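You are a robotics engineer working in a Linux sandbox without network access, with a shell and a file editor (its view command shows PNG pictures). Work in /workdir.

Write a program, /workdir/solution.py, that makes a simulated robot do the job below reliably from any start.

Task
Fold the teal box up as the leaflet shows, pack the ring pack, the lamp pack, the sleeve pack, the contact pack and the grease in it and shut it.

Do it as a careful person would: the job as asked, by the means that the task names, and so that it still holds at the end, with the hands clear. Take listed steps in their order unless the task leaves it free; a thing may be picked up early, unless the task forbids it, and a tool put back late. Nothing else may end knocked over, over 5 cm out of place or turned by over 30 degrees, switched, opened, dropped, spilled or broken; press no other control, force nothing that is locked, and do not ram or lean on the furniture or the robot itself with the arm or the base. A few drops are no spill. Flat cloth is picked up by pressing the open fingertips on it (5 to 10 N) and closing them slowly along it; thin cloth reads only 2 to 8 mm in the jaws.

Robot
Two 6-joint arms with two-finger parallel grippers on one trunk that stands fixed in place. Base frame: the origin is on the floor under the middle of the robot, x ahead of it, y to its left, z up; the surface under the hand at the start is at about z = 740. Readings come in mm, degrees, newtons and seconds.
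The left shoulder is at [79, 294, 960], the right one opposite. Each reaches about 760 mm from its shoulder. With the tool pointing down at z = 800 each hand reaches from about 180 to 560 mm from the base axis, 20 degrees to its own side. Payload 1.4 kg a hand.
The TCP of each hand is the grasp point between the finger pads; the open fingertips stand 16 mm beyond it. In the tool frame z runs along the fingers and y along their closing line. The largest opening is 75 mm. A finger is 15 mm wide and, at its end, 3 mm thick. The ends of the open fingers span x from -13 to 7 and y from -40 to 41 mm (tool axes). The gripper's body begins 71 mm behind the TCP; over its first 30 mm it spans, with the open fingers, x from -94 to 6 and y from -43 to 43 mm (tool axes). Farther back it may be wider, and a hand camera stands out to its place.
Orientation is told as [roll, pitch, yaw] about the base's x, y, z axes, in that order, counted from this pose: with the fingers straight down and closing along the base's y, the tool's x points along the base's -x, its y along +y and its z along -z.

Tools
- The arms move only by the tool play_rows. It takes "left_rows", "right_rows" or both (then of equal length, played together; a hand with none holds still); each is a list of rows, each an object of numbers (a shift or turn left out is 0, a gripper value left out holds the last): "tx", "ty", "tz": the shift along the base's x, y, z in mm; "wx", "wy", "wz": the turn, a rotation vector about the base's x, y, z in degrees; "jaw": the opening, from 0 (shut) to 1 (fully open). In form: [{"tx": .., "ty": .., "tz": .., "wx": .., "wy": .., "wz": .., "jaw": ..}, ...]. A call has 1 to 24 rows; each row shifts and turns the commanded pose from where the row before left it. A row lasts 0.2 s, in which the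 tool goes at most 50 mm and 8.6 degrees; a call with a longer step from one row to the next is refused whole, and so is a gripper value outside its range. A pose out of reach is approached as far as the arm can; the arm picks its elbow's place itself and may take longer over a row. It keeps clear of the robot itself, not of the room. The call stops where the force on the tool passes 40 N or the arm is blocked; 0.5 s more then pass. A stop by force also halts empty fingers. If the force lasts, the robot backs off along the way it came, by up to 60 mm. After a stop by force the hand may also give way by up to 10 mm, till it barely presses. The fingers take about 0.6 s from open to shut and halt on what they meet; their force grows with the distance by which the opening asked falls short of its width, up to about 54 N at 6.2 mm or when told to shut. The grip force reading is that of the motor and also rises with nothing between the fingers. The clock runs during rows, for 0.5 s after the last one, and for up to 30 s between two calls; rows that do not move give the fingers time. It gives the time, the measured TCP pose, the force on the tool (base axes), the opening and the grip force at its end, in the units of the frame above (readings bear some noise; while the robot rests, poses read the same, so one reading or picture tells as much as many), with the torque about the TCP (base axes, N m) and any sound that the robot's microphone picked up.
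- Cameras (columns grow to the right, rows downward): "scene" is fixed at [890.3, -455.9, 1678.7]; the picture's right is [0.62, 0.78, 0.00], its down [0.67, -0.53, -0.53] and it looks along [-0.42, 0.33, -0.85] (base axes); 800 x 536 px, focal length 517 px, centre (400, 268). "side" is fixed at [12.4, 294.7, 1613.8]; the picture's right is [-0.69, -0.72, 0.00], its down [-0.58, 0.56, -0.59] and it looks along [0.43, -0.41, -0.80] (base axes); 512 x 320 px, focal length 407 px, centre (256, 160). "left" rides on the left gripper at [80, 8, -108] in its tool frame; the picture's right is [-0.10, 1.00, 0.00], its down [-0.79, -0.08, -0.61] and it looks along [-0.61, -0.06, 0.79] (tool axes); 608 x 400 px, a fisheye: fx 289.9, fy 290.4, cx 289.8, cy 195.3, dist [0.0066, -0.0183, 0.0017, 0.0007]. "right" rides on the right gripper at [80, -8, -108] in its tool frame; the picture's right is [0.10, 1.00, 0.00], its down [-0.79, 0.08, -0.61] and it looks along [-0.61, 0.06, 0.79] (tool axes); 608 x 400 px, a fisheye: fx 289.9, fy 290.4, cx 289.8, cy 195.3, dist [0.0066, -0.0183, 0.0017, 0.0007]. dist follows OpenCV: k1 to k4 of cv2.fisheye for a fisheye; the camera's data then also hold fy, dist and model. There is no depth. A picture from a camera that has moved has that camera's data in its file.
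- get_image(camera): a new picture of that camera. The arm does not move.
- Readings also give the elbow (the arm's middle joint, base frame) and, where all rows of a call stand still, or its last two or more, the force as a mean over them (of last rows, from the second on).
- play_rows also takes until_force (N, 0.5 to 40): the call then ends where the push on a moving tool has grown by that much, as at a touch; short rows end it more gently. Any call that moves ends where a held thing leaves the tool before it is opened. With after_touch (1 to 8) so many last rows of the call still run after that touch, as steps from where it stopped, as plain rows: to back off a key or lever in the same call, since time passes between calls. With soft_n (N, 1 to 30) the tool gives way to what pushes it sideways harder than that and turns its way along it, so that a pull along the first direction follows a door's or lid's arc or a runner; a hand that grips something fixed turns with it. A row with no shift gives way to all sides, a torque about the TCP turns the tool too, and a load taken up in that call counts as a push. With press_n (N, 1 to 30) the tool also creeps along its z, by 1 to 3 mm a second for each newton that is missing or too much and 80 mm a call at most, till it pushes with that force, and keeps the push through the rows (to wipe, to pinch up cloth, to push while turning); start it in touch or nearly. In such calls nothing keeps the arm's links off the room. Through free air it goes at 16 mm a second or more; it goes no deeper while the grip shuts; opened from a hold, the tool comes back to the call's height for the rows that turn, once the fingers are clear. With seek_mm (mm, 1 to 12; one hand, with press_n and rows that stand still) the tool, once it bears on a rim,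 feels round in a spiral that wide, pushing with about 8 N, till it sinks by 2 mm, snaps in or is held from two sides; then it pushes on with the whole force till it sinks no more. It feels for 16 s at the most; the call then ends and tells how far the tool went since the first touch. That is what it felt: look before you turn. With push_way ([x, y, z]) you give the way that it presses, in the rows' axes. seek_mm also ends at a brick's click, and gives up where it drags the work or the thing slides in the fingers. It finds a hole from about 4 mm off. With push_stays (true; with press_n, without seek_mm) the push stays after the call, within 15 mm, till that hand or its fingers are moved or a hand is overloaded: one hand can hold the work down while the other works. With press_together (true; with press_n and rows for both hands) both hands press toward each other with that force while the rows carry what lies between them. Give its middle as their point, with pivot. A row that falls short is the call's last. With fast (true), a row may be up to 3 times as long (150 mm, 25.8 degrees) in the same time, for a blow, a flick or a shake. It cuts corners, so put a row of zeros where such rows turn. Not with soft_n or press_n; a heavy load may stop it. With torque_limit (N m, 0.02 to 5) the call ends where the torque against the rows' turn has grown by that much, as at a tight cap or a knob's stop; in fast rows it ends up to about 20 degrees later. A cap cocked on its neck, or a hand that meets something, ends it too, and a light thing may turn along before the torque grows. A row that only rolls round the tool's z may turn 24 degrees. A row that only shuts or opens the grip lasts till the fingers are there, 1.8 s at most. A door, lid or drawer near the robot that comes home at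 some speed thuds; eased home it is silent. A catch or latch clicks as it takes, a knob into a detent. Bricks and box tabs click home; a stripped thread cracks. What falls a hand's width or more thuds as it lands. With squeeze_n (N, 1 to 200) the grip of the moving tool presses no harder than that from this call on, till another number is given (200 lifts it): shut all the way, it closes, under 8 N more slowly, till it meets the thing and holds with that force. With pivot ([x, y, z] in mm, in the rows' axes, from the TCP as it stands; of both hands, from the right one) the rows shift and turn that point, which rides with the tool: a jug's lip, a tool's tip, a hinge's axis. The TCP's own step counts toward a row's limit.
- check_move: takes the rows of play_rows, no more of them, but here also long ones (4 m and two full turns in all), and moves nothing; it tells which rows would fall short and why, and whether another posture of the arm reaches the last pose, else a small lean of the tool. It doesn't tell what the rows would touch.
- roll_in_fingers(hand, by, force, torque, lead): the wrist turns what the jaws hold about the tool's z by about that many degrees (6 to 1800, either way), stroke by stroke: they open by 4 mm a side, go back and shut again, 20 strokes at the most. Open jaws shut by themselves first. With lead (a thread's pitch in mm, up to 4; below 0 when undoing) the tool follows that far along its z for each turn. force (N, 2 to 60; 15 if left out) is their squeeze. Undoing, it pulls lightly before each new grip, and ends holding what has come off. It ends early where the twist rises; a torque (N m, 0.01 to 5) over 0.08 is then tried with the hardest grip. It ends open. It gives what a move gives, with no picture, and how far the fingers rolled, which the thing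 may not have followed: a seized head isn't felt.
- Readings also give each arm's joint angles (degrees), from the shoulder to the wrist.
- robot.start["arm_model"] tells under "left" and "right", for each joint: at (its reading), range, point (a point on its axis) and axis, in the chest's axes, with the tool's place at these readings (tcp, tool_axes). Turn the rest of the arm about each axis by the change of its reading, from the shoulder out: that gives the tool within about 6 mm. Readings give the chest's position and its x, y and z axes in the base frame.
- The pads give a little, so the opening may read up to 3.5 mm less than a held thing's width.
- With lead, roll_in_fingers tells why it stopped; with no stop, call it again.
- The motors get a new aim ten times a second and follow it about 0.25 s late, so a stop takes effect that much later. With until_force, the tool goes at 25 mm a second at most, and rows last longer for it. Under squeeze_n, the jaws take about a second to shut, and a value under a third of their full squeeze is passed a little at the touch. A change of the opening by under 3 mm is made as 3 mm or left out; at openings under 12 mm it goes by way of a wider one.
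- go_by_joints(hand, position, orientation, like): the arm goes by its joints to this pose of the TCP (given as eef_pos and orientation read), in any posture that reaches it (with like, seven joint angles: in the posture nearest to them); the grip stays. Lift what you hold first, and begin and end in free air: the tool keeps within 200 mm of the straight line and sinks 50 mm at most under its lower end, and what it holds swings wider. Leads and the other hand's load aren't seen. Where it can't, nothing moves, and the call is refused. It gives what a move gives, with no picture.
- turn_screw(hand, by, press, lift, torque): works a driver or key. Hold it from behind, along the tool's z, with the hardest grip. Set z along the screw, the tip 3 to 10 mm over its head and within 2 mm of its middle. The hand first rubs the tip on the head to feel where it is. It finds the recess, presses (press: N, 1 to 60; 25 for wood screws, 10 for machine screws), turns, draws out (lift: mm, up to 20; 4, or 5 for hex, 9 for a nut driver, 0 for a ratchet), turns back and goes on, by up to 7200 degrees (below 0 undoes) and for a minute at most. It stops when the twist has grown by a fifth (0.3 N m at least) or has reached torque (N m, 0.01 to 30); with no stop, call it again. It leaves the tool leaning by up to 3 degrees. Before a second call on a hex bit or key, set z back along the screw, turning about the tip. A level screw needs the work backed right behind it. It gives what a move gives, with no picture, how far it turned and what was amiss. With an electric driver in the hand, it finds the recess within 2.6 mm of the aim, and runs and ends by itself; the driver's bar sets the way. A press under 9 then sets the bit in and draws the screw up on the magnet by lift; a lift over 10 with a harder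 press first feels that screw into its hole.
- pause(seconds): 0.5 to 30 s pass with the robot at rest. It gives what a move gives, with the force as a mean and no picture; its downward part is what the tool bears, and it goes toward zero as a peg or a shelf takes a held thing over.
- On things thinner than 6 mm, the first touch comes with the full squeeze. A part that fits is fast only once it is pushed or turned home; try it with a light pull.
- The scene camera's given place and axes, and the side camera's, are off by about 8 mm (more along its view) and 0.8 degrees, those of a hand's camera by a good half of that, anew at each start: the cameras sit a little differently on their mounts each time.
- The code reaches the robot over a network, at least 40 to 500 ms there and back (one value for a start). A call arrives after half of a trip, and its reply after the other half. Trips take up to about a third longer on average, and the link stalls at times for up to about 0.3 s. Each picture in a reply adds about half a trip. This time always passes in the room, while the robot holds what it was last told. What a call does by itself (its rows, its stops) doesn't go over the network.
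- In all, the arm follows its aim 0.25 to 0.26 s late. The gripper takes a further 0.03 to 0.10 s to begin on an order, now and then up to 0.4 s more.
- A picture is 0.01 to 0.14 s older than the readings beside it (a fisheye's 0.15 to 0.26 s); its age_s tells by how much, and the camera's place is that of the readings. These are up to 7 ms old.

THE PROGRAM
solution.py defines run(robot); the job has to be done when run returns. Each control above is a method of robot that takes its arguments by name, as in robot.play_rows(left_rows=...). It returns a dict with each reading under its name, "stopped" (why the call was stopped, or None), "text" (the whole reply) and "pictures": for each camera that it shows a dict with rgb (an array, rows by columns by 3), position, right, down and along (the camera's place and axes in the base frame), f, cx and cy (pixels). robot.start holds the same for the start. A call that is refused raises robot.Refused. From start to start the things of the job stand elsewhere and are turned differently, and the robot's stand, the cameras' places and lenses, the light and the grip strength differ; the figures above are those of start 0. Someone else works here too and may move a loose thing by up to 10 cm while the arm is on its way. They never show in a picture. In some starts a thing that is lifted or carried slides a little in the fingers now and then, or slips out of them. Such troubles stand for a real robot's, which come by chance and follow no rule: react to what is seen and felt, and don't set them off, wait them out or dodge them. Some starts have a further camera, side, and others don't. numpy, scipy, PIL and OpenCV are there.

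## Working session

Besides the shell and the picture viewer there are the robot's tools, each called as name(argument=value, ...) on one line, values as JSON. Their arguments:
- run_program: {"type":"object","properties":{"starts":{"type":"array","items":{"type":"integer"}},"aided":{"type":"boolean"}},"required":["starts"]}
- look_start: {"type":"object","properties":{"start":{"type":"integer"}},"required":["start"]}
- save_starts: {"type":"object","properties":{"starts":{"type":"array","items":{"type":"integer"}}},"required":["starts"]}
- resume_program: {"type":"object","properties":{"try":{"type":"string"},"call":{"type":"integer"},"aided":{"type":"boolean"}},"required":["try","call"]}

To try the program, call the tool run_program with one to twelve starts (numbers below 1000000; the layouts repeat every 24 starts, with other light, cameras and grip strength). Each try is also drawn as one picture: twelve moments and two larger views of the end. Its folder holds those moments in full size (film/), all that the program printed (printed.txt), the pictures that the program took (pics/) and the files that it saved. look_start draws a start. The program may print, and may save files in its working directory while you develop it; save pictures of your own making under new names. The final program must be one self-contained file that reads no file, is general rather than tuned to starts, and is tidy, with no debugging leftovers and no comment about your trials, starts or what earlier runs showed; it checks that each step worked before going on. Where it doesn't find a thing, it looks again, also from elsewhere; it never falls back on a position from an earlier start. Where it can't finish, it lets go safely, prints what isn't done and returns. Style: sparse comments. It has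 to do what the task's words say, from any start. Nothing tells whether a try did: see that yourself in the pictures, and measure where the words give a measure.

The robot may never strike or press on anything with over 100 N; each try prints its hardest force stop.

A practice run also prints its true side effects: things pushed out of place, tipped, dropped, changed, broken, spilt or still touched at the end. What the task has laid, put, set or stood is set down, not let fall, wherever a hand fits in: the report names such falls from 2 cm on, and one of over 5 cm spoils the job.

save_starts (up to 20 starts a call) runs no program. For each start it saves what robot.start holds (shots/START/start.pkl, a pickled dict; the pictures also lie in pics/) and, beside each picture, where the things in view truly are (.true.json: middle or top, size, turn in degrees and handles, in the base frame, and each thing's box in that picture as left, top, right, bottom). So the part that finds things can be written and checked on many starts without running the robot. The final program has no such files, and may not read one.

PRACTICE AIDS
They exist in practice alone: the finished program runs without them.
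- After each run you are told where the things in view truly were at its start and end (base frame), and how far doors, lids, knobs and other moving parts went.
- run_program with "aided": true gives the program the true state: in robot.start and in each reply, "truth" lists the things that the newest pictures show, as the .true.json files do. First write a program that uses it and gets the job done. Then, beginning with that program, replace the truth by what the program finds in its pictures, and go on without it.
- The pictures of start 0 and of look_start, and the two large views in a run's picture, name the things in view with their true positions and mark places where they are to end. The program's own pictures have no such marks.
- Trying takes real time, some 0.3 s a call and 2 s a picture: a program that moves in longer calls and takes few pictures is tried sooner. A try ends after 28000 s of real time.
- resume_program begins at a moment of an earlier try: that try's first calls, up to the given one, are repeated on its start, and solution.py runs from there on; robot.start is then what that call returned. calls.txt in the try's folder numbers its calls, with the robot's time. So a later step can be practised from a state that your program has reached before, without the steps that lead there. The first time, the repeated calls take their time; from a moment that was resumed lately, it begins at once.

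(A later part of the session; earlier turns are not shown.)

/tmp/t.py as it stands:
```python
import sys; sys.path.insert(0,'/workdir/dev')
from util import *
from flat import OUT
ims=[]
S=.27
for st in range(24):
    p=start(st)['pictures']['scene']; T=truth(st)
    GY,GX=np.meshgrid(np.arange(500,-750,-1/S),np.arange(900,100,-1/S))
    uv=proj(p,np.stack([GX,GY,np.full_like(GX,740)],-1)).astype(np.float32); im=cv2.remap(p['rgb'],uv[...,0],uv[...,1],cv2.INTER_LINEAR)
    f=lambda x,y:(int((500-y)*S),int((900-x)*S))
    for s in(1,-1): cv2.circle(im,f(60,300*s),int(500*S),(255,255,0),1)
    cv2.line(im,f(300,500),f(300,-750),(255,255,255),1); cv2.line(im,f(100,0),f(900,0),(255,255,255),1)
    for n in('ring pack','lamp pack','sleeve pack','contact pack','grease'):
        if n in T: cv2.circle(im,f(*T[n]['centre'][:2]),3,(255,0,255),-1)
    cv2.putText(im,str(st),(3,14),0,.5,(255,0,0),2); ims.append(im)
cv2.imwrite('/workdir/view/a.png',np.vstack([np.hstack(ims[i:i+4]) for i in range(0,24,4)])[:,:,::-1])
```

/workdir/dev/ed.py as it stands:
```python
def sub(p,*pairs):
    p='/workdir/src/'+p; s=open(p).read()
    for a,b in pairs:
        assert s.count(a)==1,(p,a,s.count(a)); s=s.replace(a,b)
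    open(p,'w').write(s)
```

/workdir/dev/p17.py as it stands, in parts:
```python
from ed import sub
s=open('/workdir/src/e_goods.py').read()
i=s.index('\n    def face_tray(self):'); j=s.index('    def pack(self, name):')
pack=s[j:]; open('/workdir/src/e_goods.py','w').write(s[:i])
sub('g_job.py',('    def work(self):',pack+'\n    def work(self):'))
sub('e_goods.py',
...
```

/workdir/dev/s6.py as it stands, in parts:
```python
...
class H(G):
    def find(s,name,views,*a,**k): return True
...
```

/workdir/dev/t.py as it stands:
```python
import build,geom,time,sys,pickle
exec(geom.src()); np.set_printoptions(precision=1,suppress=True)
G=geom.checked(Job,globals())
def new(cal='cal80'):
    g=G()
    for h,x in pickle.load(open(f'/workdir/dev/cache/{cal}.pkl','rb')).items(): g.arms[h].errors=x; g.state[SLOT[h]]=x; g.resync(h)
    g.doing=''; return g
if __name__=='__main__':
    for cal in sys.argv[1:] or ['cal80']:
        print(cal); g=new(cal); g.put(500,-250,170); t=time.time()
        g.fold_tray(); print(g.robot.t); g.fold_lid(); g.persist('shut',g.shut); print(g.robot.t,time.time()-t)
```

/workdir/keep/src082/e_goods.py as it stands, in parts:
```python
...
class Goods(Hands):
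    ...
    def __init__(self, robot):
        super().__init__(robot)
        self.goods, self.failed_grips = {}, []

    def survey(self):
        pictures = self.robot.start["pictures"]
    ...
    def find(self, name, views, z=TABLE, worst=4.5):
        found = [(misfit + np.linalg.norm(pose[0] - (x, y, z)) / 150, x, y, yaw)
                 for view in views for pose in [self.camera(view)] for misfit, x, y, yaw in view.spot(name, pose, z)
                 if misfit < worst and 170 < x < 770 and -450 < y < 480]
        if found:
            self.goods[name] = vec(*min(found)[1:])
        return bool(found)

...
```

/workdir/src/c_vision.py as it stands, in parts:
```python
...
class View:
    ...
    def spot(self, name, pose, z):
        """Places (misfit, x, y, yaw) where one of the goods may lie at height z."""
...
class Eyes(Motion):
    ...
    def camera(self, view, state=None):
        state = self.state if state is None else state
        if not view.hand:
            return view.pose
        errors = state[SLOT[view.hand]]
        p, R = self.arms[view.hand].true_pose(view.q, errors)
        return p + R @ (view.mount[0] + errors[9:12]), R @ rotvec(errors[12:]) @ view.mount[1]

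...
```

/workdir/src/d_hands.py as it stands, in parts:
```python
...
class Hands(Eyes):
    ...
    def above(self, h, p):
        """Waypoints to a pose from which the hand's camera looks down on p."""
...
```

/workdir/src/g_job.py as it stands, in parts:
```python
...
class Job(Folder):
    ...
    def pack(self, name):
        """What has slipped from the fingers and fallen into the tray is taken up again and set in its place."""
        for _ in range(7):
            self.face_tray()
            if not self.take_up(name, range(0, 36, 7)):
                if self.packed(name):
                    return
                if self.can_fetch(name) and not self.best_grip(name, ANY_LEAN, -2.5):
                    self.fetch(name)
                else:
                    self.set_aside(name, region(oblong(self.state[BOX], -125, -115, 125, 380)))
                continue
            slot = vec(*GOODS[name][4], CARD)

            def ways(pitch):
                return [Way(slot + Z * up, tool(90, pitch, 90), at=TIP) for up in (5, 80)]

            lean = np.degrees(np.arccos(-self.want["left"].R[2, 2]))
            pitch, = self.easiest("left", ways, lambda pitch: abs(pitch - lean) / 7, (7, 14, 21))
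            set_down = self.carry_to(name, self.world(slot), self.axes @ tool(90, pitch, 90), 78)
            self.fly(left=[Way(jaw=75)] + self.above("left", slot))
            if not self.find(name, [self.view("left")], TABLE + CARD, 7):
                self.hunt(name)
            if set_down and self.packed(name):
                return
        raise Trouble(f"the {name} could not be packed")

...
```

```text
truly, at the start (base frame, mm): teal box middle [510.0, -198.0, 741.0], turned 171.0 degrees; ring pack middle [358.0, 11.0, 750.0], turned 146.0 degrees; teal box inside top [510.0, -199.0, 743.0], turned 171.0 degrees; lamp pack middle [629.0, 75.0, 751.0], turned 150.0 degrees; sleeve pack middle [364.0, 187.0, 750.0], turned 18.0 degrees; contact pack middle [528.0, 150.0, 749.0], turned 20.0 degrees; grease middle [388.0, 98.0, 750.0], turned -79.0 degrees; teal box right side middle [384.0, -177.0, 741.0], turned to 0.0 degrees (shut 90.0, open 0.0); teal box right front ear middle [403.0, -66.0, 741.0], turned to -0.0 degrees (shut 90.0, open 0.0); teal box right back ear middle [366.0, -288.0, 741.0], turned to 0.0 degrees (shut 90.0, open 0.0); teal box front wall middle [529.0, -86.0, 741.0], turned to -0.0 degrees (shut 90.0, open 0.0); teal box back wall middle [492.0, -309.0, 741.0], turned to -0.0 degrees (shut 90.0, open 0.0); teal box wall top middle [534.0, -57.0, 741.0], turned to -0.0 degrees (shut 90.0, open 0.0); teal box inner wall middle [539.0, -28.0, 741.0], turned to -0.0 degrees (shut 90.0, open 0.0); teal box right lid wing middle [358.0, -400.0, 741.0], turned to 0.0 degrees (shut 90.0, open 0.0); green patch lead middle [323.0, 367.0, 743.0]
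truly, at the end (base frame, mm): teal box middle [410.0, -33.0, 741.0], turned -151.0 degrees; lamp pack middle [401.0, -8.0, 754.0], turned 120.0 degrees; sleeve pack middle [446.0, 25.0, 753.0], turned -61.0 degrees; contact pack middle [347.0, -27.0, 752.0], turned -61.0 degrees; grease middle [393.0, -89.0, 754.0], turned 85.0 degrees; green patch lead middle [323.0, 367.0, 743.0]; green patch plug middle [440.0, 333.0, 745.0], turned -78.0 degrees; green patch plug middle [417.0, 445.0, 745.0], turned -78.0 degrees; blue patch plug middle [410.0, 490.0, 746.0], turned -78.0 degrees; teal box wall top middle [370.0, 40.0, 795.0], turned to 81.8 degrees (shut 90.0, open 0.0); blue patch lead middle [290.0, 524.0, 743.0]; teal box front wall middle [369.0, 43.0, 768.0], turned to 89.5 degrees (shut 90.0, open 0.0); teal box inner wall middle [372.0, 37.0, 769.0], turned to 97.3 degrees (shut 90.0, open 0.0); teal box lid flap middle [374.0, 33.0, 769.0], turned to 86.5 degrees (shut 90.0, open 0.0); teal box right back ear middle [387.0, -140.0, 768.0], turned to 91.6 degrees (shut 90.0, open 0.0); blue patch plug middle [387.0, 602.0, 746.0], turned -78.0 degrees
truly, parts that move: teal box right side turns from 90 (shut) to 0 (open) degrees: 0 at the start, -0.2 to 147.6 on the way, 89.6 at the end; teal box right front ear turns from 90 (shut) to 0 (open) degrees: -0 at the start, -27.5 to 139.4 on the way, 89.6 at the end; teal box right back ear turns from 90 (shut) to 0 (open) degrees: 0 at the start, -26.6 to 172 on the way, 91.6 at the end; teal box front wall turns from 90 (shut) to 0 (open) degrees: -0 at the start, -0.2 to 90.6 on the way, 89.5 at the end; teal box back wall turns from 90 (shut) to 0 (open) degrees: -0 at the start, -2.6 to 89.3 on the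 way, 89.3 at the end; teal box wall top turns from 90 (shut) to 0 (open) degrees: -0 at the start, -0.6 to 98.3 on the way, 81.8 at the end; teal box inner wall turns from 90 (shut) to 0 (open) degrees: -0 at the start, -0.3 to 109.4 on the way, 97.3 at the end; teal box right lid wing turns from 90 (shut) to 0 (open) degrees: 0 at the start, 0 to 172 on the way, 97.2 at the end

start 341: the program ran to its end; ended at 941 s after 442 calls; force stops 0; side effects: none; picture: runs/082_start341/film.png
truly, at the start (base frame, mm): teal box middle [546.0, -212.0, 741.0], turned 166.0 degrees; ring pack middle [459.0, 217.0, 750.0], turned -58.0 degrees; teal box inside top [545.0, -214.0, 743.0], turned 166.0 degrees; lamp pack middle [565.0, 241.0, 751.0], turned -107.0 degrees; sleeve pack middle [346.0, 141.0, 750.0], turned -54.0 degrees; contact pack middle [511.0, 88.0, 749.0], turned 32.0 degrees; grease middle [326.0, 63.0, 750.0], turned 128.0 degrees; teal box right side middle [421.0, -182.0, 741.0], turned to 0.0 degrees (shut 90.0, open 0.0); teal box right front ear middle [448.0, -72.0, 741.0], turned to -0.0 degrees (shut 90.0, open 0.0); teal box right back ear middle [395.0, -291.0, 741.0], turned to 0.0 degrees (shut 90.0, open 0.0); green patch plug middle [405.0, 298.0, 745.0], turned -78.0 degrees; green patch lead middle [287.0, 332.0, 743.0]; teal box front wall middle [572.0, -102.0, 741.0], turned to -0.0 degrees (shut 90.0, open 0.0); teal box right lid wing middle [378.0, -403.0, 741.0], turned to 0.0 degrees (shut 90.0, open 0.0); teal box back wall middle [519.0, -322.0, 741.0], turned to -0.0 degrees (shut 90.0, open 0.0); teal box wall top middle [580.0, -73.0, 741.0], turned to -0.0 degrees (shut 90.0, open 0.0)
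truly, at the end (base frame, mm): teal box middle [410.0, -30.0, 741.0], turned -150.0 degrees; ring pack middle [472.0, -36.0, 753.0], turned -61.0 degrees; teal box inside top [411.0, -31.0, 743.0], turned -150.0 degrees; lamp pack middle [398.0, -6.0, 754.0], turned 120.0 degrees; sleeve pack middle [443.0, 28.0, 753.0], turned -59.0 degrees; contact pack middle [346.0, -32.0, 752.0], turned -60.0 degrees; grease middle [391.0, -82.0, 754.0], turned -147.0 degrees; green patch lead middle [287.0, 332.0, 743.0]; green patch plug middle [405.0, 298.0, 745.0], turned -78.0 degrees; green patch plug middle [382.0, 410.0, 745.0], turned -78.0 degrees; blue patch plug middle [374.0, 455.0, 746.0], turned -78.0 degrees; blue patch lead middle [255.0, 489.0, 743.0]; teal box left front ear middle [431.0, 78.0, 768.0], turned to 89.6 degrees (shut 90.0, open 0.0); teal box wall top middle [368.0, 42.0, 795.0], turned to 86.9 degrees (shut 90.0, open 0.0); teal box front wall middle [367.0, 45.0, 768.0], turned to 89.5 degrees (shut 90.0, open 0.0); teal box inner wall middle [370.0, 39.0, 769.0], turned to 92.3 degrees (shut 90.0, open 0.0)
truly, parts that move: teal box right side turns from 90 (shut) to 0 (open) degrees: 0 at the start, 0 to 143.9 on the way, 89.7 at the end; teal box right front ear turns from 90 (shut) to 0 (open) degrees: -0 at the start, -20.9 to 138.4 on the way, 89.6 at the end; teal box right back ear turns from 90 (shut) to 0 (open) degrees: 0 at the start, -17.1 to 172 on the way, 93.7 at the end; teal box front wall turns from 90 (shut) to 0 (open) degrees: -0 at the start, -0 to 90.5 on the way, 89.5 at the end; teal box right lid wing turns from 90 (shut) to 0 (open) degrees: 0 at the start, 0 to 172 on the way, 100.1 at the end; teal box back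 wall turns from 90 (shut) to 0 (open) degrees: -0 at the start, -6.5 to 87.4 on the way, 87.4 at the end; teal box wall top turns from 90 (shut) to 0 (open) degrees: -0 at the start, -0.2 to 97.4 on the way, 86.9 at the end; teal box lid turns from 90 (shut) to 0 (open) degrees: 0 at the start, -2 to 93 on the way, 93 at the end

start 344: the program ran to its end; ended at 825 s after 389 calls; force stops 0; side effects: none; picture: runs/082_start344/film.png
truly, at the start (base frame, mm): teal box middle [505.0, 21.0, 741.0], turned 161.0 degrees; ring pack middle [612.0, 309.0, 750.0], turned -54.0 degrees; teal box inside top [505.0, 19.0, 743.0], turned 161.0 degrees; lamp pack middle [536.0, 373.0, 751.0], turned -38.0 degrees; sleeve pack middle [393.0, 244.0, 750.0], turned -137.0 degrees; contact pack middle [462.0, 310.0, 749.0], turned 155.0 degrees; grease middle [301.0, 219.0, 750.0], turned -89.0 degrees; teal box right back ear middle [347.0, -43.0, 741.0], turned to 0.0 degrees (shut 90.0, open 0.0); teal box right side middle [384.0, 63.0, 741.0], turned to 0.0 degrees (shut 90.0, open 0.0); teal box right lid wing middle [320.0, -152.0, 741.0], turned to 0.0 degrees (shut 90.0, open 0.0); teal box back wall middle [468.0, -86.0, 741.0], turned to -0.0 degrees (shut 90.0, open 0.0); teal box right front ear middle [422.0, 169.0, 741.0], turned to -0.0 degrees (shut 90.0, open 0.0); green patch lead middle [287.0, 473.0, 743.0]; teal box lid middle [432.0, -188.0, 741.0], turned to 0.0 degrees (shut 90.0, open 0.0); green patch plug middle [405.0, 439.0, 745.0], turned -78.0 degrees; teal box front wall middle [543.0, 128.0, 741.0], turned to -0.0 degrees (shut 90.0, open 0.0)
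truly, at the end (base frame, mm): teal box middle [395.0, -25.0, 741.0], turned -152.0 degrees; ring pack middle [457.0, -33.0, 753.0], turned -66.0 degrees; teal box inside top [396.0, -26.0, 743.0], turned -152.0 degrees; lamp pack middle [380.0, 2.0, 754.0], turned -62.0 degrees; sleeve pack middle [393.0, 244.0, 750.0], turned -137.0 degrees; contact pack middle [462.0, 310.0, 749.0], turned 155.0 degrees; grease middle [301.0, 219.0, 750.0], turned -89.0 degrees; teal box right lid wing middle [395.0, -226.0, 846.0], turned to 97.3 degrees (shut 90.0, open 0.0); green patch plug middle [405.0, 439.0, 745.0], turned -78.0 degrees; green patch lead middle [287.0, 473.0, 743.0]; teal box lid flap middle [509.0, -241.0, 903.0], turned to 65.3 degrees (shut 90.0, open 0.0); teal box left front ear middle [421.0, 83.0, 768.0], turned to 89.6 degrees (shut 90.0, open 0.0); teal box wall top middle [357.0, 49.0, 795.0], turned to 85.7 degrees (shut 90.0, open 0.0); teal box front wall middle [355.0, 52.0, 768.0], turned to 89.5 degrees (shut 90.0, open 0.0); teal box inner wall middle [358.0, 46.0, 769.0], turned to 93.5 degrees (shut 90.0, open 0.0); teal box lid middle [483.0, -192.0, 829.0], turned to 2.1 degrees (shut 90.0, open 0.0)
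truly, parts that move: teal box right back ear turns from 90 (shut) to 0 (open) degrees: 0 at the start, -27.7 to 172 on the way, 94.7 at the end; teal box right side turns from 90 (shut) to 0 (open) degrees: 0 at the start, 0 to 148.1 on the way, 89.1 at the end; teal box right lid wing turns from 90 (shut) to 0 (open) degrees: 0 at the start, 0 to 172 on the way, 97.3 at the end; teal box back wall turns from 90 (shut) to 0 (open) degrees: -0 at the start, -2.8 to 39.2 on the way, 39.1 at the end; teal box right front ear turns from 90 (shut) to 0 (open) degrees: -0 at the start, -27.9 to 137.8 on the way, 89.6 at the end; teal box lid turns from 90 (shut) to 0 (open) degrees: 0 at the start, -3.1 to 19.4 on the way, 2.1 at the end; teal box front wall turns from 90 (shut) to 0 (open) degrees: -0 at the start, -0.2 to 90.5 on the way, 89.5 at the end; teal box lid flap turns from 90 (shut) to 0 (open) degrees: 0 at the start, 0 to 132.5 on the way, 65.3 at the end

start 348: the program ran to its end; ended at 872 s after 422 calls; force stops 0; side effects: none; picture: runs/082_start348/film.png
truly, at the start (base frame, mm): teal box middle [509.0, -169.0, 741.0], turned -177.0 degrees; ring pack middle [564.0, 109.0, 750.0], turned -139.0 degrees; teal box inside top [509.0, -171.0, 743.0], turned -177.0 degrees; lamp pack middle [689.0, 244.0, 751.0], turned 37.0 degrees; sleeve pack middle [465.0, 229.0, 750.0], turned 2.0 degrees; contact pack middle [306.0, 65.0, 749.0], turned 174.0 degrees; grease middle [407.0, 95.0, 750.0], turned -74.0 degrees; teal box right side middle [381.0, -174.0, 741.0], turned to 0.0 degrees (shut 90.0, open 0.0); teal box right front ear middle [376.0, -62.0, 741.0], turned to -0.0 degrees (shut 90.0, open 0.0); teal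 box right back ear middle [386.0, -287.0, 741.0], turned to 0.0 degrees (shut 90.0, open 0.0); teal box front wall middle [504.0, -56.0, 741.0], turned to -0.0 degrees (shut 90.0, open 0.0); green patch plug middle [405.0, 369.0, 745.0], turned -78.0 degrees; teal box inner wall middle [502.0, 3.0, 741.0], turned to -0.0 degrees (shut 90.0, open 0.0); teal box wall top middle [503.0, -26.0, 741.0], turned to -0.0 degrees (shut 90.0, open 0.0); green patch lead middle [287.0, 403.0, 743.0]; teal box back wall middle [514.0, -282.0, 741.0], turned to -0.0 degrees (shut 90.0, open 0.0)
truly, at the end (base frame, mm): teal box middle [412.0, -35.0, 741.0], turned -149.0 degrees; teal box inside top [413.0, -37.0, 743.0], turned -149.0 degrees; lamp pack middle [397.0, -13.0, 754.0], turned -58.0 degrees; sleeve pack middle [443.0, 24.0, 753.0], turned -58.0 degrees; contact pack middle [349.0, -40.0, 752.0], turned 123.0 degrees; grease middle [395.0, -93.0, 754.0], turned 91.0 degrees; green patch plug middle [405.0, 369.0, 745.0], turned -78.0 degrees; green patch lead middle [287.0, 403.0, 743.0]; green patch plug middle [382.0, 480.0, 745.0], turned -78.0 degrees; teal box left front ear middle [431.0, 73.0, 768.0], turned to 89.6 degrees (shut 90.0, open 0.0); teal box wall top middle [369.0, 36.0, 795.0], turned to 84.0 degrees (shut 90.0, open 0.0); teal box front wall middle [368.0, 39.0, 768.0], turned to 89.5 degrees (shut 90.0, open 0.0); teal box inner wall middle [371.0, 33.0, 769.0], turned to 95.2 degrees (shut 90.0, open 0.0); teal box lid flap middle [374.0, 29.0, 772.0], turned to 87.6 degrees (shut 90.0, open 0.0); teal box right back ear middle [392.0, -143.0, 768.0], turned to 93.0 degrees (shut 90.0, open 0.0); blue patch lead middle [255.0, 559.0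, 743.0]
truly, parts that move: teal box right side turns from 90 (shut) to 0 (open) degrees: 0 at the start, -0.1 to 147.7 on the way, 89.7 at the end; teal box right front ear turns from 90 (shut) to 0 (open) degrees: -0 at the start, -27.7 to 138.9 on the way, 89.6 at the end; teal box right back ear turns from 90 (shut) to 0 (open) degrees: 0 at the start, -26.7 to 172 on the way, 93 at the end; teal box front wall turns from 90 (shut) to 0 (open) degrees: -0 at the start, -0.3 to 90.5 on the way, 89.5 at the end; teal box inner wall turns from 90 (shut) to 0 (open) degrees: -0 at the start, -0 to 110 on the way, 95.2 at the end; teal box wall top turns from 90 (shut) to 0 (open) degrees: -0 at the start, -0.2 to 97.5 on the way, 84 at the end; teal box back wall turns from 90 (shut) to 0 (open) degrees: -0 at the start, -8.1 to 90.6 on the way, 90.6 at the end; teal box right lid wing turns from 90 (shut) to 0 (open) degrees: 0 at the start, 0 to 172 on the way, 98.2 at the end

start 349: the program ran to its end; ended at 851 s after 430 calls; force stops 0; side effects: none; picture: runs/082_start349/film.png
truly, at the start (base frame, mm): teal box middle [486.0, -186.0, 741.0], turned 170.0 degrees; ring pack middle [543.0, 123.0, 750.0], turned -108.0 degrees; teal box inside top [486.0, -188.0, 743.0], turned 170.0 degrees; lamp pack middle [618.0, 331.0, 751.0], turned -155.0 degrees; sleeve pack middle [419.0, 131.0, 750.0], turned -66.0 degrees; contact pack middle [547.0, 244.0, 749.0], turned -49.0 degrees; grease middle [426.0, 280.0, 750.0], turned -129.0 degrees; blue patch lead middle [255.0, 559.0, 743.0]; blue patch plug middle [351.0, 637.0, 746.0], turned -78.0 degrees; blue patch plug middle [374.0, 526.0, 746.0], turned -78.0 degrees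; purple patch plug middle [341.0, 682.0, 746.0], turned -78.0 degrees; teal box right front ear middle [379.0, -54.0, 741.0], turned to -0.0 degrees (shut 90.0, open 0.0); green patch plug middle [382.0, 480.0, 745.0], turned -78.0 degrees; teal box right side middle [360.0, -165.0, 741.0], turned to 0.0 degrees (shut 90.0, open 0.0); green patch lead middle [287.0, 403.0, 743.0]; teal box front wall middle [505.0, -75.0, 741.0], turned to -0.0 degrees (shut 90.0, open 0.0)
truly, at the end (base frame, mm): teal box middle [410.0, -26.0, 741.0], turned -150.0 degrees; ring pack middle [476.0, -36.0, 753.0], turned -63.0 degrees; teal box inside top [411.0, -27.0, 743.0], turned -150.0 degrees; lamp pack middle [397.0, -3.0, 754.0], turned 122.0 degrees; sleeve pack middle [440.0, 35.0, 753.0], turned -58.0 degrees; contact pack middle [342.0, -26.0, 752.0], turned -59.0 degrees; grease middle [392.0, -86.0, 754.0], turned -108.0 degrees; green patch plug middle [405.0, 369.0, 745.0], turned -78.0 degrees; green patch lead middle [287.0, 403.0, 743.0]; green patch plug middle [382.0, 480.0, 745.0], turned -78.0 degrees; teal box wall top middle [368.0, 46.0, 795.0], turned to 85.9 degrees (shut 90.0, open 0.0); teal box left front ear middle [431.0, 83.0, 768.0], turned to 89.6 degrees (shut 90.0, open 0.0); blue patch plug middle [374.0, 526.0, 746.0], turned -78.0 degrees; teal box front wall middle [366.0, 49.0, 768.0], turned to 89.5 degrees (shut 90.0, open 0.0); teal box inner wall middle [370.0, 43.0, 769.0], turned to 93.3 degrees (shut 90.0, open 0.0); teal box lid flap middle [372.0, 39.0, 770.0], turned to 87.1 degrees (shut 90.0, open 0.0)
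truly, parts that move: teal box right front ear turns from 90 (shut) to 0 (open) degrees: -0 at the start, -24 to 139.7 on the way, 89.6 at the end; teal box right side turns from 90 (shut) to 0 (open) degrees: 0 at the start, 0 to 146.6 on the way, 89.7 at the end; teal box front wall turns from 90 (shut) to 0 (open) degrees: -0 at the start, -1.3 to 90.6 on the way, 89.5 at the end; teal box right back ear turns from 90 (shut) to 0 (open) degrees: 0 at the start, -22.9 to 172 on the way, 93.9 at the end; teal box right lid wing turns from 90 (shut) to 0 (open) degrees: 0 at the start, 0 to 172 on the way, 98.3 at the end; teal box back wall turns from 90 (shut) to 0 (open) degrees: -0 at the start, -7.2 to 90.1 on the way, 90 at the end; teal box lid turns from 90 (shut) to 0 (open) degrees: 0 at the start, -4.1 to 92.8 on the way, 92.8 at the end; teal box inner wall turns from 90 (shut) to 0 (open) degrees: -0 at the start, -0 to 109.8 on the way, 93.3 at the end

start 354: the program ran to its end; ended at 820 s after 404 calls; force stops 0; side effects: none; picture: runs/082_start354/film.png
truly, at the start (base frame, mm): teal box middle [506.0, -183.0, 741.0], turned -157.0 degrees; ring pack middle [388.0, 179.0, 750.0], turned -68.0 degrees; teal box inside top [506.0, -185.0, 743.0], turned -157.0 degrees; lamp pack middle [520.0, 99.0, 751.0], turned -173.0 degrees; sleeve pack middle [394.0, 67.0, 750.0], turned 46.0 degrees; contact pack middle [625.0, 222.0, 749.0], turned 28.0 degrees; grease middle [278.0, 76.0, 750.0], turned 1.0 degrees; green patch plug middle [405.0, 298.0, 745.0], turned -78.0 degrees; green patch lead middle [287.0, 332.0, 743.0]; teal box right front ear middle [344.0, -129.0, 741.0], turned to -0.0 degrees (shut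 90.0, open 0.0); green patch plug middle [382.0, 410.0, 745.0], turned -78.0 degrees; blue patch plug middle [374.0, 455.0, 746.0], turned -78.0 degrees; teal box inner wall middle [439.0, -24.0, 741.0], turned to -0.0 degrees (shut 90.0, open 0.0); teal box wall top middle [450.0, -51.0, 741.0], turned to -0.0 degrees (shut 90.0, open 0.0); teal box right side middle [387.0, -233.0, 741.0], turned to 0.0 degrees (shut 90.0, open 0.0); teal box front wall middle [462.0, -79.0, 741.0], turned to -0.0 degrees (shut 90.0, open 0.0)
truly, at the end (base frame, mm): teal box middle [413.0, -38.0, 741.0], turned -149.0 degrees; ring pack middle [475.0, -45.0, 753.0], turned -58.0 degrees; teal box inside top [414.0, -40.0, 743.0], turned -149.0 degrees; lamp pack middle [398.0, -15.0, 754.0], turned 122.0 degrees; sleeve pack middle [445.0, 18.0, 753.0], turned -58.0 degrees; contact pack middle [348.0, -41.0, 752.0], turned -59.0 degrees; grease middle [394.0, -95.0, 754.0], turned 66.0 degrees; green patch lead middle [287.0, 332.0, 743.0]; green patch plug middle [405.0, 298.0, 745.0], turned -78.0 degrees; green patch plug middle [382.0, 410.0, 745.0], turned -78.0 degrees; blue patch plug middle [374.0, 455.0, 746.0], turned -78.0 degrees; blue patch lead middle [255.0, 489.0, 743.0]; teal box left front ear middle [432.0, 70.0, 768.0], turned to 89.6 degrees (shut 90.0, open 0.0); teal box wall top middle [370.0, 33.0, 795.0], turned to 79.3 degrees (shut 90.0, open 0.0); teal box front wall middle [368.0, 36.0, 768.0], turned to 89.6 degrees (shut 90.0, open 0.0); teal box inner wall middle [372.0, 30.0, 770.0], turned to 99.7 degrees (shut 90.0, open 0.0)
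truly, parts that move: teal box right front ear turns from 90 (shut) to 0 (open) degrees: -0 at the start, -27.8 to 140.9 on the way, 89.6 at the end; teal box inner wall turns from 90 (shut) to 0 (open) degrees: -0 at the start, -0 to 105.1 on the way, 99.7 at the end; teal box wall top turns from 90 (shut) to 0 (open) degrees: -0 at the start, -0.1 to 97.4 on the way, 79.3 at the end; teal box right side turns from 90 (shut) to 0 (open) degrees: 0 at the start, 0 to 148.2 on the way, 89.7 at the end; teal box front wall turns from 90 (shut) to 0 (open) degrees: -0 at the start, -0.5 to 90.5 on the way, 89.6 at the end; teal box right back ear turns from 90 (shut) to 0 (open) degrees: 0 at the start, -27.6 to 172 on the way, 94 at the end; teal box right lid wing turns from 90 (shut) to 0 (open) degrees: 0 at the start, 0 to 172 on the way, 97.4 at the end; teal box back wall turns from 90 (shut) to 0 (open) degrees: -0 at the start, -3.1 to 89.6 on the way, 89.5 at the end
```

```bash
cd /workdir; for d in runs/082_*; do echo "--- $(basename $d): $(grep -h "^[a-zA-Z].*\|BAD\|STOP" $d/out.txt | grep -v "^edge" | cut -c1-130 | tr '\n' '|')"; done; echo; awk '/^== 19/,0' runs/082_start344/out.txt | cut -c1-260 | grep -v "park\|restate" | head -70
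```

```text
--- 082_start336: DONE real 47.67967876990636|
--- 082_start338: FAULT mid|rolling the front wall over: injected|DONE real 48.991136932373045|
--- 082_start339: DONE real 46.50176421801249|
--- 082_start341: FAULT mid|rolling the front wall over: injected|DONE real 55.704864585399626|
--- 082_start344: FAULT early|rolling the front wall over: injected|packing the lamp pack: a pose was out of reach|packing the lamp pack: a pose was out of reach|packing the lamp pack: a pose was out of reach|Not done: packing the lamp pack (it failed every time), and all that comes after it.|
--- 082_start345: DONE real 47.27894792159398|
--- 082_start347: DONE real 46.80483308633168|
--- 082_start348: #297 carry_to t=647 STOP stopped in row 4 (left hand): the held thing left the tool; the comman l[-212 -38 82] e[2 0 -13] F[7 -10 |DONE real 51.46393829186757|
--- 082_start349: FAULT spring|rolling the front wall over: injected|DONE real 50.91574625968933|
--- 082_start354: DONE real 48.97924388249715|
--- 082_start356: #195 turn_inner_wall_down t=371 STOP stopped in row 4 (left hand): the held thing left the tool; the comman l[29 -71 33] e[-1 7 25|#196 turn_inner_wall_down t=372 STOP stopped in row 4 (left hand): the held thing left the tool; the comman l[28 -70 23] e[-2 8 15|#198 turn_inner_wall_down t=375 STOP stopped in row 1 (left hand): the held thing left the tool; the comman l[27 -69 17] e[-3 9 16|DONE real 48.06002858877182|
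--- 082_start359: DONE real 43.89197965860367|
```

```bash
cd /workdir; awk '/^== 18/,0' runs/082_start344/out.txt | cut -c1-330 | grep -v "park\|restate" | head -70; grep -h "out of reach" runs/082_start344/calls.txt | cut -c1-600 | head
```

```text
== 18 packing the lamp pack after #314 real 44
#315 look t=694 l[21 -108 174] e[-3 -1 -1] F[-1 2 1] o75/0 | 
 fit left ok 209/0 e[1. -1.6 0.1] T:69/86 I:102/94
#317 take_up t=697 l[-314 -288 91] e[-2 -2 1] F[8 -2 -1] o75/0 | 
#318 take_up t=699 l[-314 -287 42] e[-2 -1 4] F[1 0 1] o75/0 | 
  find lamp pack (array([535., 375., 142.]), array([-1,  2,  0]))
#320 take_up t=701 l[-314 -289 40] e[-2 0 6] F[0 -1 1] o75/0 | 
#321 take_up t=702 l[-311 -289 15] e[1 0 -1] F[0 -1 1] o75/0 | 
#322 take_up t=703 l[-311 -290 4] e[1 -1 -3] F[8 -3 1] o75/0 | 
#323 take_up t=708 l[-310 -289 2] e[2 0 -5] F[2 0 0] o39/16 | la=535,373,751
#324 carry_to t=709 l[-308 -289 82] e[2 0 -6] F[7 -2 -2] o39/16 | la=533,372,831t1
#325 carry_to t=712 l[4 -31 84] e[3 0 -3] F[-3 7 -2] o39/17 | la=377,0,831t1
#326 carry_to t=713 l[4 -30 33] e[3 1 2] F[-3 4 0] o39/17 | la=378,0,780
#327 carry_to t=715 l[1 -31 7] e[0 0 4] F[1 -1 3] o39/17 | la=380,2,754
#328 carry_to t=717 l[1 -32 99] e[0 0 -6] F[-1 3 -3] o49/0 | 
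#329 pack t=719 l[23 -95 179] e[-1 4 1] F[-1 1 0] o75/0 | 
  find lamp pack (array([185., -76.,  21.]), array([-195,  -78,   83]))
#331 look t=722 l[25 -107 174] e[1 0 -1] F[0 2 0] o75/0 | 
 fit left ok 203/0 e[2.2 -0.5 0.2] T:69/86 I:102/94
#333 take_up t=727 ['left hand out of reach, approached as far as the arm can: row 18 (row 18: joint 6 at its end (1 is at the shou'] l[203 -56 93] e[-7 0 3] F[0 -4 -1] o75/0 | 
packing the lamp pack: a pose was out of reach
#334 let_go t=728 l[203 -56 93] e[0 0 0] F[0 -2 0] o75/0 | 
#335 let_go t=730 ['left hand out of reach, approached as far as the arm can: row 5 (row 5: joint 6 at its end (1 is at the should'] l[201 -53 100] e[19 -5 -20] F[-2 7 -1] o75/0 | 
#336 let_go t=731 r[274 299 190] e[1 0 0] F[2 -2 -1] o0/42 | 
#337 let_go t=733 r[274 298 190] e[0 -1 0] F[-1 1 0] o14/0 | 
#342 look t=743 l[25 -90 176] e[2 -2 1] F[1 0 0] o75/0 | 
 fit left ok 218/0 e[1.4 -0.9 -0. ] T:69/86 I:102/94
#345 look t=748 r[72 132 175] e[1 1 0] F[1 0 0] o14/0 | 
 fit right ok 236/6 e[0.5 -1.3 -0.3] 
#348 look t=754 l[26 -109 174] e[1 -1 -1] F[1 -3 -2] o75/0 | 
 fit left ok 208/0 e[2.1 -1.4 0.2] T:69/86 I:102/94
#350 take_up t=759 ['left hand out of reach, approached as far as the arm can: row 18 (row 18: joint 6 at its end (1 is at the shou'] l[204 -57 92] e[-6 -1 2] F[0 -4 -1] o75/0 | 
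packing the lamp pack: a pose was out of reach
#351 let_go t=760 l[203 -57 92] e[0 0 0] F[-1 -3 0] o75/0 | 
#352 let_go t=762 ['left hand out of reach, approached as far as the arm can: row 5 (row 5: joint 6 at its end (1 is at the should'] l[201 -56 98] e[19 -6 -20] F[1 1 -2] o75/0 | 
#353 let_go t=763 r[272 302 189] e[0 0 0] F[-1 0 0] o14/0 | 
#354 let_go t=765 r[272 302 189] e[0 0 0] F[1 -2 -1] o75/0 | 
#359 look t=775 l[25 -89 177] e[2 -2 2] F[1 -2 0] o75/0 | 
 fit left ok 217/1 e[1.2 -1. 0. ] T:69/86 I:102/94
#362 look t=780 r[76 131 176] e[5 0 1] F[2 0 -1] o75/0 | 
 fit right ok 236/9 e[0.1 -0.9 -0.2] 
#365 look t=786 l[23 -108 177] e[-1 -1 2] F[0 -2 0] o75/0 | 
 fit left ok 218/0 e[1.2 -1.2 0.2] T:69/86 I:102/94
#367 take_up t=791 ['left hand out of reach, approached as far as the arm can: row 18 (row 18: joint 6 at its end (1 is at the shou'] l[201 -57 93] e[-8 -1 3] F[1 -2 0] o75/0 | 
packing the lamp pack: a pose was out of reach
#368 let_go t=792 l[201 -57 93] e[0 0 0] F[0 -2 0] o75/0 | 
#369 let_go t=794 ['left hand out of reach, approached as far as the arm can: row 5 (row 5: joint 6 at its end (1 is at the should'] l[199 -55 99] e[20 -6 -21] F[2 -6 -1] o75/0 | 
#370 let_go t=795 r[271 303 187] e[0 0 -1] F[0 1 1] o75/0 | 
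#371 let_go t=797 r[271 303 187] e[0 0 0] F[0 0 1] o75/0 | 
#376 look t=807 l[24 -88 173] e[2 0 -2] F[0 -2 0] o75/0 | 
 fit left ok 220/0 e[1.1 -0.8 0.1] T:69/86 I:102/94
#379 look t=812 r[74 131 175] e[4 0 0] F[2 0 0] o75/0 | 
 fit right ok 231/13 e[0.2 -1.3 -0.1] 
#382 let_go t=816 l[-96 -318 185] e[0 0 -1] F[0 0 0] o75/0 | 
#383 let_go t=818 l[-96 -318 185] e[0 0 0] F[0 0 0] o75/0 | 
#384 let_go t=819 r[268 307 191] e[0 0 0] F[0 0 1] o75/0 | 
#385 let_go t=821 r[268 307 191] e[0 0 0] F[0 -1 0] o75/0 | 
Not done: packing the lamp pack (it failed every time), and all that comes after it.
```

```bash
cd /workdir; grep -n -B8 -A45 "^#297" runs/082_start348/out.txt | cut -c1-200
```

```text
310-#289 take_up t=635 l[-216 -38 93] e[-1 1 3] F[8 -10 0] o75/0 | B=38
311-#290 take_up t=636 l[-215 -38 45] e[0 1 7] F[1 0 1] o75/0 | 
312-  find ring pack (array([560., 109.,  40.]), array([-4,  0, -1]))
313-#292 take_up t=638 l[-206 -46 27] e[3 -5 -7] F[-3 1 -1] o75/0 | 
314-#293 take_up t=640 l[-214 -37 28] e[-5 4 12] F[-5 7 -1] o75/0 | 
315-#294 take_up t=641 l[-214 -37 20] e[-5 5 13] F[-5 6 0] o75/0 | 
316-#295 take_up t=642 l[-214 -36 12] e[-5 5 13] F[3 -4 1] o75/0 | 
317-#296 take_up t=645 l[-214 -38 9] e[-5 3 10] F[1 0 0] o51/16 | ri=564,107,750
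318:#297 carry_to t=647 STOP stopped in row 4 (left hand): the held thing left the tool; the comman l[-212 -38 82] e[2 0 -13] F[7 -10 -1] o37/0 | ri=559,110,750
319-#298 carry_to t=649 l[-212 -39 103] e[0 -1 -2] F[-2 2 0] o0/42 | 
320-#299 pack t=652 l[-23 -29 176] e[-1 0 -2] F[2 -5 -3] o75/0 | 
321-  find ring pack (array([557., 108.,  19.]), array([-2, -2,  0]))
322-#301 look t=654 l[21 -108 173] e[-2 -1 -2] F[0 3 0] o75/0 | 
323- fit left ok 188/0 e[-2.7 -1.1 0.1] T:72/84
324-#303 take_up t=658 l[-207 -44 92] e[0 -1 2] F[7 -11 -1] o75/0 | 
325-#304 take_up t=660 l[-208 -42 42] e[-1 1 4] F[0 0 1] o75/0 | 
326-  find ring pack (array([555., 110.,  19.]), array([-4,  0,  0]))
327-#306 take_up t=661 l[-205 -45 34] e[1 0 0] F[-1 1 0] o75/0 | 
328-#307 take_up t=663 l[-208 -43 20] e[-2 1 4] F[-3 3 1] o75/0 | 
329-#308 take_up t=664 l[-207 -44 9] e[0 1 2] F[-6 8 -1] o75/0 | 
330-#309 take_up t=667 l[-207 -46 7] e[-1 -1 0] F[2 0 0] o47/17 | ri=559,111,750
331-#310 carry_to t=669 l[-206 -48 90] e[1 -2 -3] F[7 -11 -2] o47/16 | ri=557,112,834t1
332-#311 carry_to t=672 l[-49 35 85] e[-1 -2 -7] F[2 -8 -2] o47/17 | ri=458,-35,826t1
333-#312 carry_to t=674 l[-47 36 36] e[1 -1 -1] F[3 -9 0] o47/16 | ri=458,-37,776t1
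334-#313 carry_to t=676 l[-50 38 13] e[-2 1 5] F[-3 9 1] o47/16 | ri=461,-39,753t1
335-#314 carry_to t=678 l[-52 37 100] e[-2 -1 -5] F[0 0 -4] o56/0 | ri=461,-39,753
336-#315 pack t=680 l[-21 -29 176] e[1 1 -2] F[-2 2 0] o74/0 | 
337-  find ring pack (array([459., -40., 116.]), array([-2, -1, -2]))
338-== 18 packing the lamp pack after #316 real 43
339-#317 look t=682 l[22 -107 173] e[-2 0 -2] F[-2 2 1] o74/0 | 
340- fit left ok 191/0 e[-2.8 -1.5 -0. ] T:72/84
341-#319 take_up t=686 l[-389 -103 93] e[1 0 3] F[11 -8 0] o74/0 | Lid=1
342-#320 take_up t=688 l[-391 -103 42] e[-1 0 4] F[-2 0 0] o74/0 | 
343-  find lamp pack (array([679., 244.,  33.]), array([-10,   0,  -4]))
344-#322 take_up t=690 l[-378 -110 26] e[1 -3 -8] F[-2 2 0] o74/0 | 
345-#323 take_up t=691 l[-380 -104 26] e[-2 2 10] F[7 -6 2] o74/0 | 
346-#324 take_up t=692 l[-380 -104 16] e[-1 2 9] F[0 -1 1] o74/0 | 
347-#325 take_up t=693 l[-381 -103 11] e[-2 3 12] F[1 -1 2] o74/0 | 
348-#326 take_up t=697 l[-382 -103 9] e[-3 3 10] F[7 -6 3] o39/16 | la=693,246,751
349-#327 carry_to t=701 l[-382 -105 113] e[0 -1 -4] F[-1 1 0] o39/16 | la=690,244,854t2
350-#328 carry_to t=703 l[-285 -109 106] e[-1 -2 -6] F[-7 3 0] o39/16 | la=602,203,844t16
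351-#329 carry_to t=705 l[-284 -108 35] e[0 -1 0] F[7 -7 1] o39/16 | la=602,201,774t15
352-#330 carry_to t=707 l[-291 -104 17] e[-7 3 10] F[8 -7 4] o39/16 | la=611,199,757t12
353-#331 carry_to t=709 l[-289 -106 99] e[1 -3 -6] F[4 -3 -2] o49/0 | la=609,199,751
354-#332 look t=712 l[23 -106 173] e[0 1 -2] F[-1 2 1] o49/0 | 
355- fit left ok 199/1 e[-2.6 -0.8 0.1] T:72/84
356-#334 take_up t=715 l[-289 -106 93] e[1 -4 3] F[9 -6 -1] o75/0 | 
357-#335 take_up t=717 l[-291 -104 44] e[-1 -1 6] F[0 0 0] o75/0 | 
358-  find lamp pack (array([603., 199., -10.]), array([-6,  0,  0]))
359-#337 take_up t=719 l[-291 -103 38] e[-1 -2 4] F[0 1 0] o75/0 | 
360-#338 take_up t=720 l[-291 -100 17] e[-1 1 1] F[-4 3 1] o75/0 | 
361-#339 take_up t=721 l[-291 -101 8] e[-1 0 1] F[5 -3 3] o75/0 | 
362-#340 take_up t=725 l[-288 -100 3] e[2 1 -4] F[7 -6 1] o39/16 | la=610,198,751
363-#341 carry_to t=727 l[-288 -103 82] e[1 -3 -8] F[8 -5 -2] o39/16 | la=606,198,829t1
```

```bash
cd /workdir; ls runs/082_start344/pics | tail -30; sed -n 325,335p runs/082_start344/calls.txt | cut -c1-150; cat dev/s6.py | head -40; ls dev/v*.py; cat dev/v6.py | head -50
```

```text
349_left.json
349_left.png
352_left.json
352_left.png
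363_left.json
363_left.png
366_left.json
366_left.png
369_left.json
369_left.png
380_left.json
380_left.png
382_left.json
382_left.png
394_left.json
394_left.png
397_right.json
397_right.png
400_left.json
400_left.png
412_left.json
412_left.png
415_right.json
415_right.png
418_left.json
418_left.png
429_left.json
429_left.png
433_right.json
433_right.png
325 711.7 s play_rows
326 713.2 s play_rows
327 714.8 s play_rows
328 717.4 s play_rows
329 719.4 s play_rows
330 719.7 s get_image
331 721.5 s play_rows
332 721.8 s get_image
333 727.0 s play_rows
334 728.3 s play_rows
335 730.1 s play_rows
# offline: re-chart from a run's survey pictures, plan parking, draw
from t import *; import glob
def load_view(d):
    k=dict(d['pic'],rgb=cv2.imdecode(d['png'],1)); a=None
    if d['hand']: a=Arm(d['hand']); a.q=d['q']
    return View(k,d['hand'],a)
class H(G):
    def find(s,name,views,*a,**k): return True
    def view(s,h): return None
    def take_up(s,name,*p): s.w=GOODS[name][1]-1; r=super().take_up(name,*p); s.log+=f" {name[:2]}{r and tuple(map(int,r))}"; return r
    def spot_for(s,*a): r=super().spot_for(*a); s.log+=f"->{tuple(map(int,r))}"; s.taken=a[1]; return r
    def opening(s,h): return s.w
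if __name__=='__main__':
  ims=[]
  for d in sum((sorted(glob.glob(f'/workdir/runs/{a}')) for a in sys.argv[1:]),[]):
    st=pickle.loads(pickle.load(open(d+'/states.pkl','rb'))[1]); P=[p for p in pickle.load(open(d+'/pics.pkl','rb')) if p['hand'] and p['n']<=st['n']]
    V=[load_view(p) for p in P][-10:]
    g=H(); g.doing=''; g.log=''; g.w=2; g.lim=(1,14,-99); g.state=st['state'].copy(); g.put(*g.state[BOX]); g.goods=st['goods']; g.taken=None
    for h in HANDS: g.arms[h].errors=g.state[SLOT[h]]; g.resync(h)
    g.park('right'); g.chart(V); was={n:g.corners(n) for n in GOODS}
    try:
        g.clear_bench(); now={n:g.corners(n) for n in GOODS}; g.put(*PACKING); g.angles['front']=90; g.log+='\n   '; g.park('right')
        for n in GOODS: g.pack(n)
    except Trouble as x: print(x)
    print(d[-7:],g.log)
    im=np.zeros((*g.bare.shape,3),np.uint8); im[g.bare]=200; im[g.tall]=(0,0,200)
    if g.taken is not None: im[g.taken&g.bare]=(200,200,120)
    im=cv2.resize(im,None,fx=3,fy=3,interpolation=0)
    for n in GOODS:
        for C,c in ((was,(255,0,0)),(now,(0,150,0))): cv2.polylines(im,[cv2.convexHull((cells(C[n])*3+1).astype(np.int32))],True,c,2)
    im=np.ascontiguousarray(im[::-1,::-1][:,:480]); cv2.putText(im,d[-7:],(5,20),0,.6,(0,255,255)); ims.append(im)
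  while len(ims)%3: ims.append(ims[0]*0)
  cv2.imwrite('/workdir/view/a.png',np.vstack([np.hstack(ims[i:i+3]) for i in range(0,len(ims),3)]))
dev/v1.py
dev/v2.py
dev/v3.py
dev/v4.py
dev/v6.py
# spot() on the saved hand pictures of a run, with the pictures' own poses
import build,json,glob,sys,time; exec(build.source('abc'))
from PIL import Image
np.set_printoptions(precision=1,suppress=True)
for f in sys.argv[2:]:
    k=json.load(open(f[:-4]+'.json')); k['rgb']=np.array(Image.open(f).convert('RGB'))
    v=View(k); t=time.time(); print(f[-25:],np.array(v.spot(sys.argv[1],v.pose,TABLE)).tolist(),round(time.time()-t,2))
```

View /workdir/runs/082_start344/pics/380_left.png

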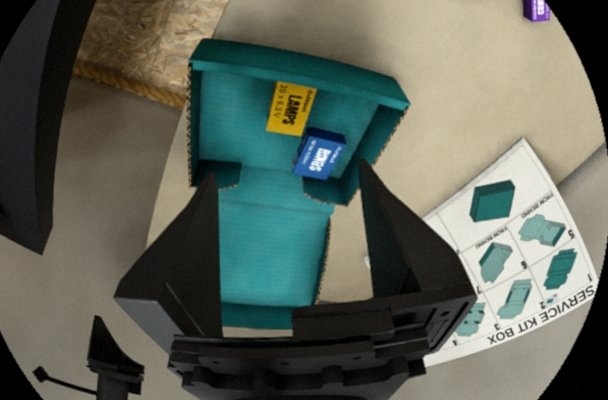

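```bash
cd /workdir/dev; python3 v6.py "lamp pack" ../runs/082_start344/pics/{363,366,369,380,382}_left.png
```

```text
tart344/pics/363_left.png [[11.646189725976955, 221.6484620027431, -100.0215556733723, 23.35159728227052], [27.94584138219822, 224.04180845697076, -91.84709005721601, -4.660127840350881]] 0.08
tart344/pics/366_left.png [[4.37533804404686, 174.46906245528334, -59.51811152710858, 22.39842002829535], [14.865842678039794, 537.5729178326868, 377.92574358833315, 54.00388668494198], [22.142792904518185, 195.70394570779555, -47.301301490010395, -4.656989974555566]] 0.12
tart344/pics/369_left.png [[0.7837812087705215, 536.5832588292127, 366.0374488311378, -37.881826887803356], [0.7837812087705215, 536.5832588292127, 366.0374488311378, -37.881826887803356]] 0.06
tart344/pics/380_left.png [[4.063545190179351, 175.08921883996612, -69.88142555317039, 22.399829916068597], [5.104282576248916, 376.3013020037928, 5.192896141247734, 118.63761913161562], [5.104282576248916, 376.3013020037928, 5.192896141247734, 118.63761913161562], [24.717593122426337, 192.70516286610086, -56.094559621983414, -7.110451567696438]] 0.09
tart344/pics/382_left.png [[4.230546521490664, 172.9178050077534, -61.399896846361735, 20.70969973320918], [6.296268910822915, 379.72640536671577, 3.873384657263785, 120.70272578857161], [6.296268910822915, 379.72640536671577, 3.873384657263785, 120.70272578857161], [21.425346632891717, 203.14734241762122, -48.790283102031246, -8.450126335420775]] 0.11
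```

```bash
cd /workdir; cat > dev/p18.py <<'E'
from ed import sub
sub('e_goods.py',
("""        self.goods, self.failed_grips = {}, []
""","""        self.goods, self.failed_grips = {}, []
        self.edge = 0, 180   # slope and x of the table's near edge, till it has been charted
"""),
("""        found = [(misfit + np.linalg.norm(pose[0] - (x, y, z)) / 150, x, y, yaw)
                 for view in views for pose in [self.camera(view)] for misfit, x, y, yaw in view.spot(name, pose, z)
                 if misfit < worst and 170 < x < 770 and -450 < y < 480]
""","""        \"\"\"Of the fits that lie on the table, one near the camera and near the thing's last place is preferred.\"\"\"
        def strayed(x, y):
            return min(np.linalg.norm(self.goods[name][:2] - (x, y)), 240) if name in self.goods else 0

        found = [(misfit + np.linalg.norm(pose[0] - (x, y, z)) / 150 + strayed(x, y) / 60, x, y, yaw)
                 for view in views for pose in [self.camera(view)] for misfit, x, y, yaw in view.spot(name, pose, z)
                 if misfit < worst and np.polyval(self.edge, y) - 10 < x < 770 and -450 < y < 480]
"""))
sub('g_job.py',
("""self.above("left", slot))""","""self.above("left", slot * [1, .5, 1] + Y * 18))"""))
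E
cd dev && python3 p18.py && cd ..
cd dev; timeout 900 python3 s6.py 082_start344 082_start356 082_start348 2>&1 | tail -30; grep -h "^edge" ../runs/08*/out.txt | cut -c1-60
```

```text
tart344 
    ri(-38, 35) la(-35, 14) sl(42, 14) co(-23, 14) gr(-120, 14)
tart356  sl(75, 14)->(435, 185, -17, 14) la(-109, 14)->(505, 120, -22, 14) gr(-120, 14)->(530, 195, -12, 14)
    riNone riNone ri(-53, 14) la(-22, 14) sl(-17, 14) co(32, 14) gr(-40, 14)
tart348  gr(-120, 14)->(385, 175, -21, 14) co(0, 0)->(295, 125, -36, 0)
    ri(14, 21) laNone la(11, 42)->(595, 200, -10, 28) la(-10, 21) sl(2, 14) co(-49, 14) gr(-120, 14)
edge (np.float64(-0.19999999999999984), 214) goods {'ri': ar
edge (np.float64(-0.21999999999999986), 270) goods {'ri': ar
edge (np.float64(-0.19999999999999984), 228) goods {'ri': ar
edge (np.float64(-0.19999999999999984), 228) goods {'ri': ar
edge (np.float64(-0.21999999999999986), 228) goods {'ri': ar
edge (np.float64(-0.19999999999999984), 216) goods {'ri': ar
edge (np.float64(-0.19999999999999984), 228) goods {'ri': ar
edge (np.float64(-0.19999999999999984), 214) goods {'ri': ar
edge (np.float64(-0.19999999999999984), 228) goods {'ri': ar
edge (np.float64(-0.21999999999999986), 270) goods {'ri': ar
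edge (np.float64(-0.19999999999999984), 230) goods {'ri': ar
edge (np.float64(-0.19999999999999984), 244) goods {'ri': ar
edge (np.float64(-0.21999999999999986), 214) goods {'ri': ar
edge (np.float64(-0.21999999999999986), 254) goods {'ri': ar
edge (np.float64(-0.21999999999999986), 284) goods {'ri': ar
edge (np.float64(-0.19999999999999984), 244) goods {'ri': ar
edge (np.float64(-0.19999999999999984), 274) goods {'ri': ar
edge (np.float64(-0.21999999999999986), 230) goods {'ri': ar
edge (np.float64(-0.19999999999999984), 228) goods {'ri': ar
edge (np.float64(-0.19999999999999984), 256) goods {'ri': ar
edge (np.float64(-0.19999999999999984), 258) goods {'ri': ar
edge (np.float64(-0.19999999999999984), 242) goods {'ri': ar
edge (np.float64(-0.19999999999999984), 270) goods {'ri': ar
edge (np.float64(-0.19999999999999984), 244) goods {'ri': ar
```

```bash
cd /workdir; rm -rf keep/src083; cp -r src keep/src083; python3 dev/build.py LIMIT=100; tail -1 solution.py
```

```text
import sys; sys.path.insert(0,'/workdir/dev'); import build; Job=build.logged(Job,globals(),**{'LIMIT': 100})
```

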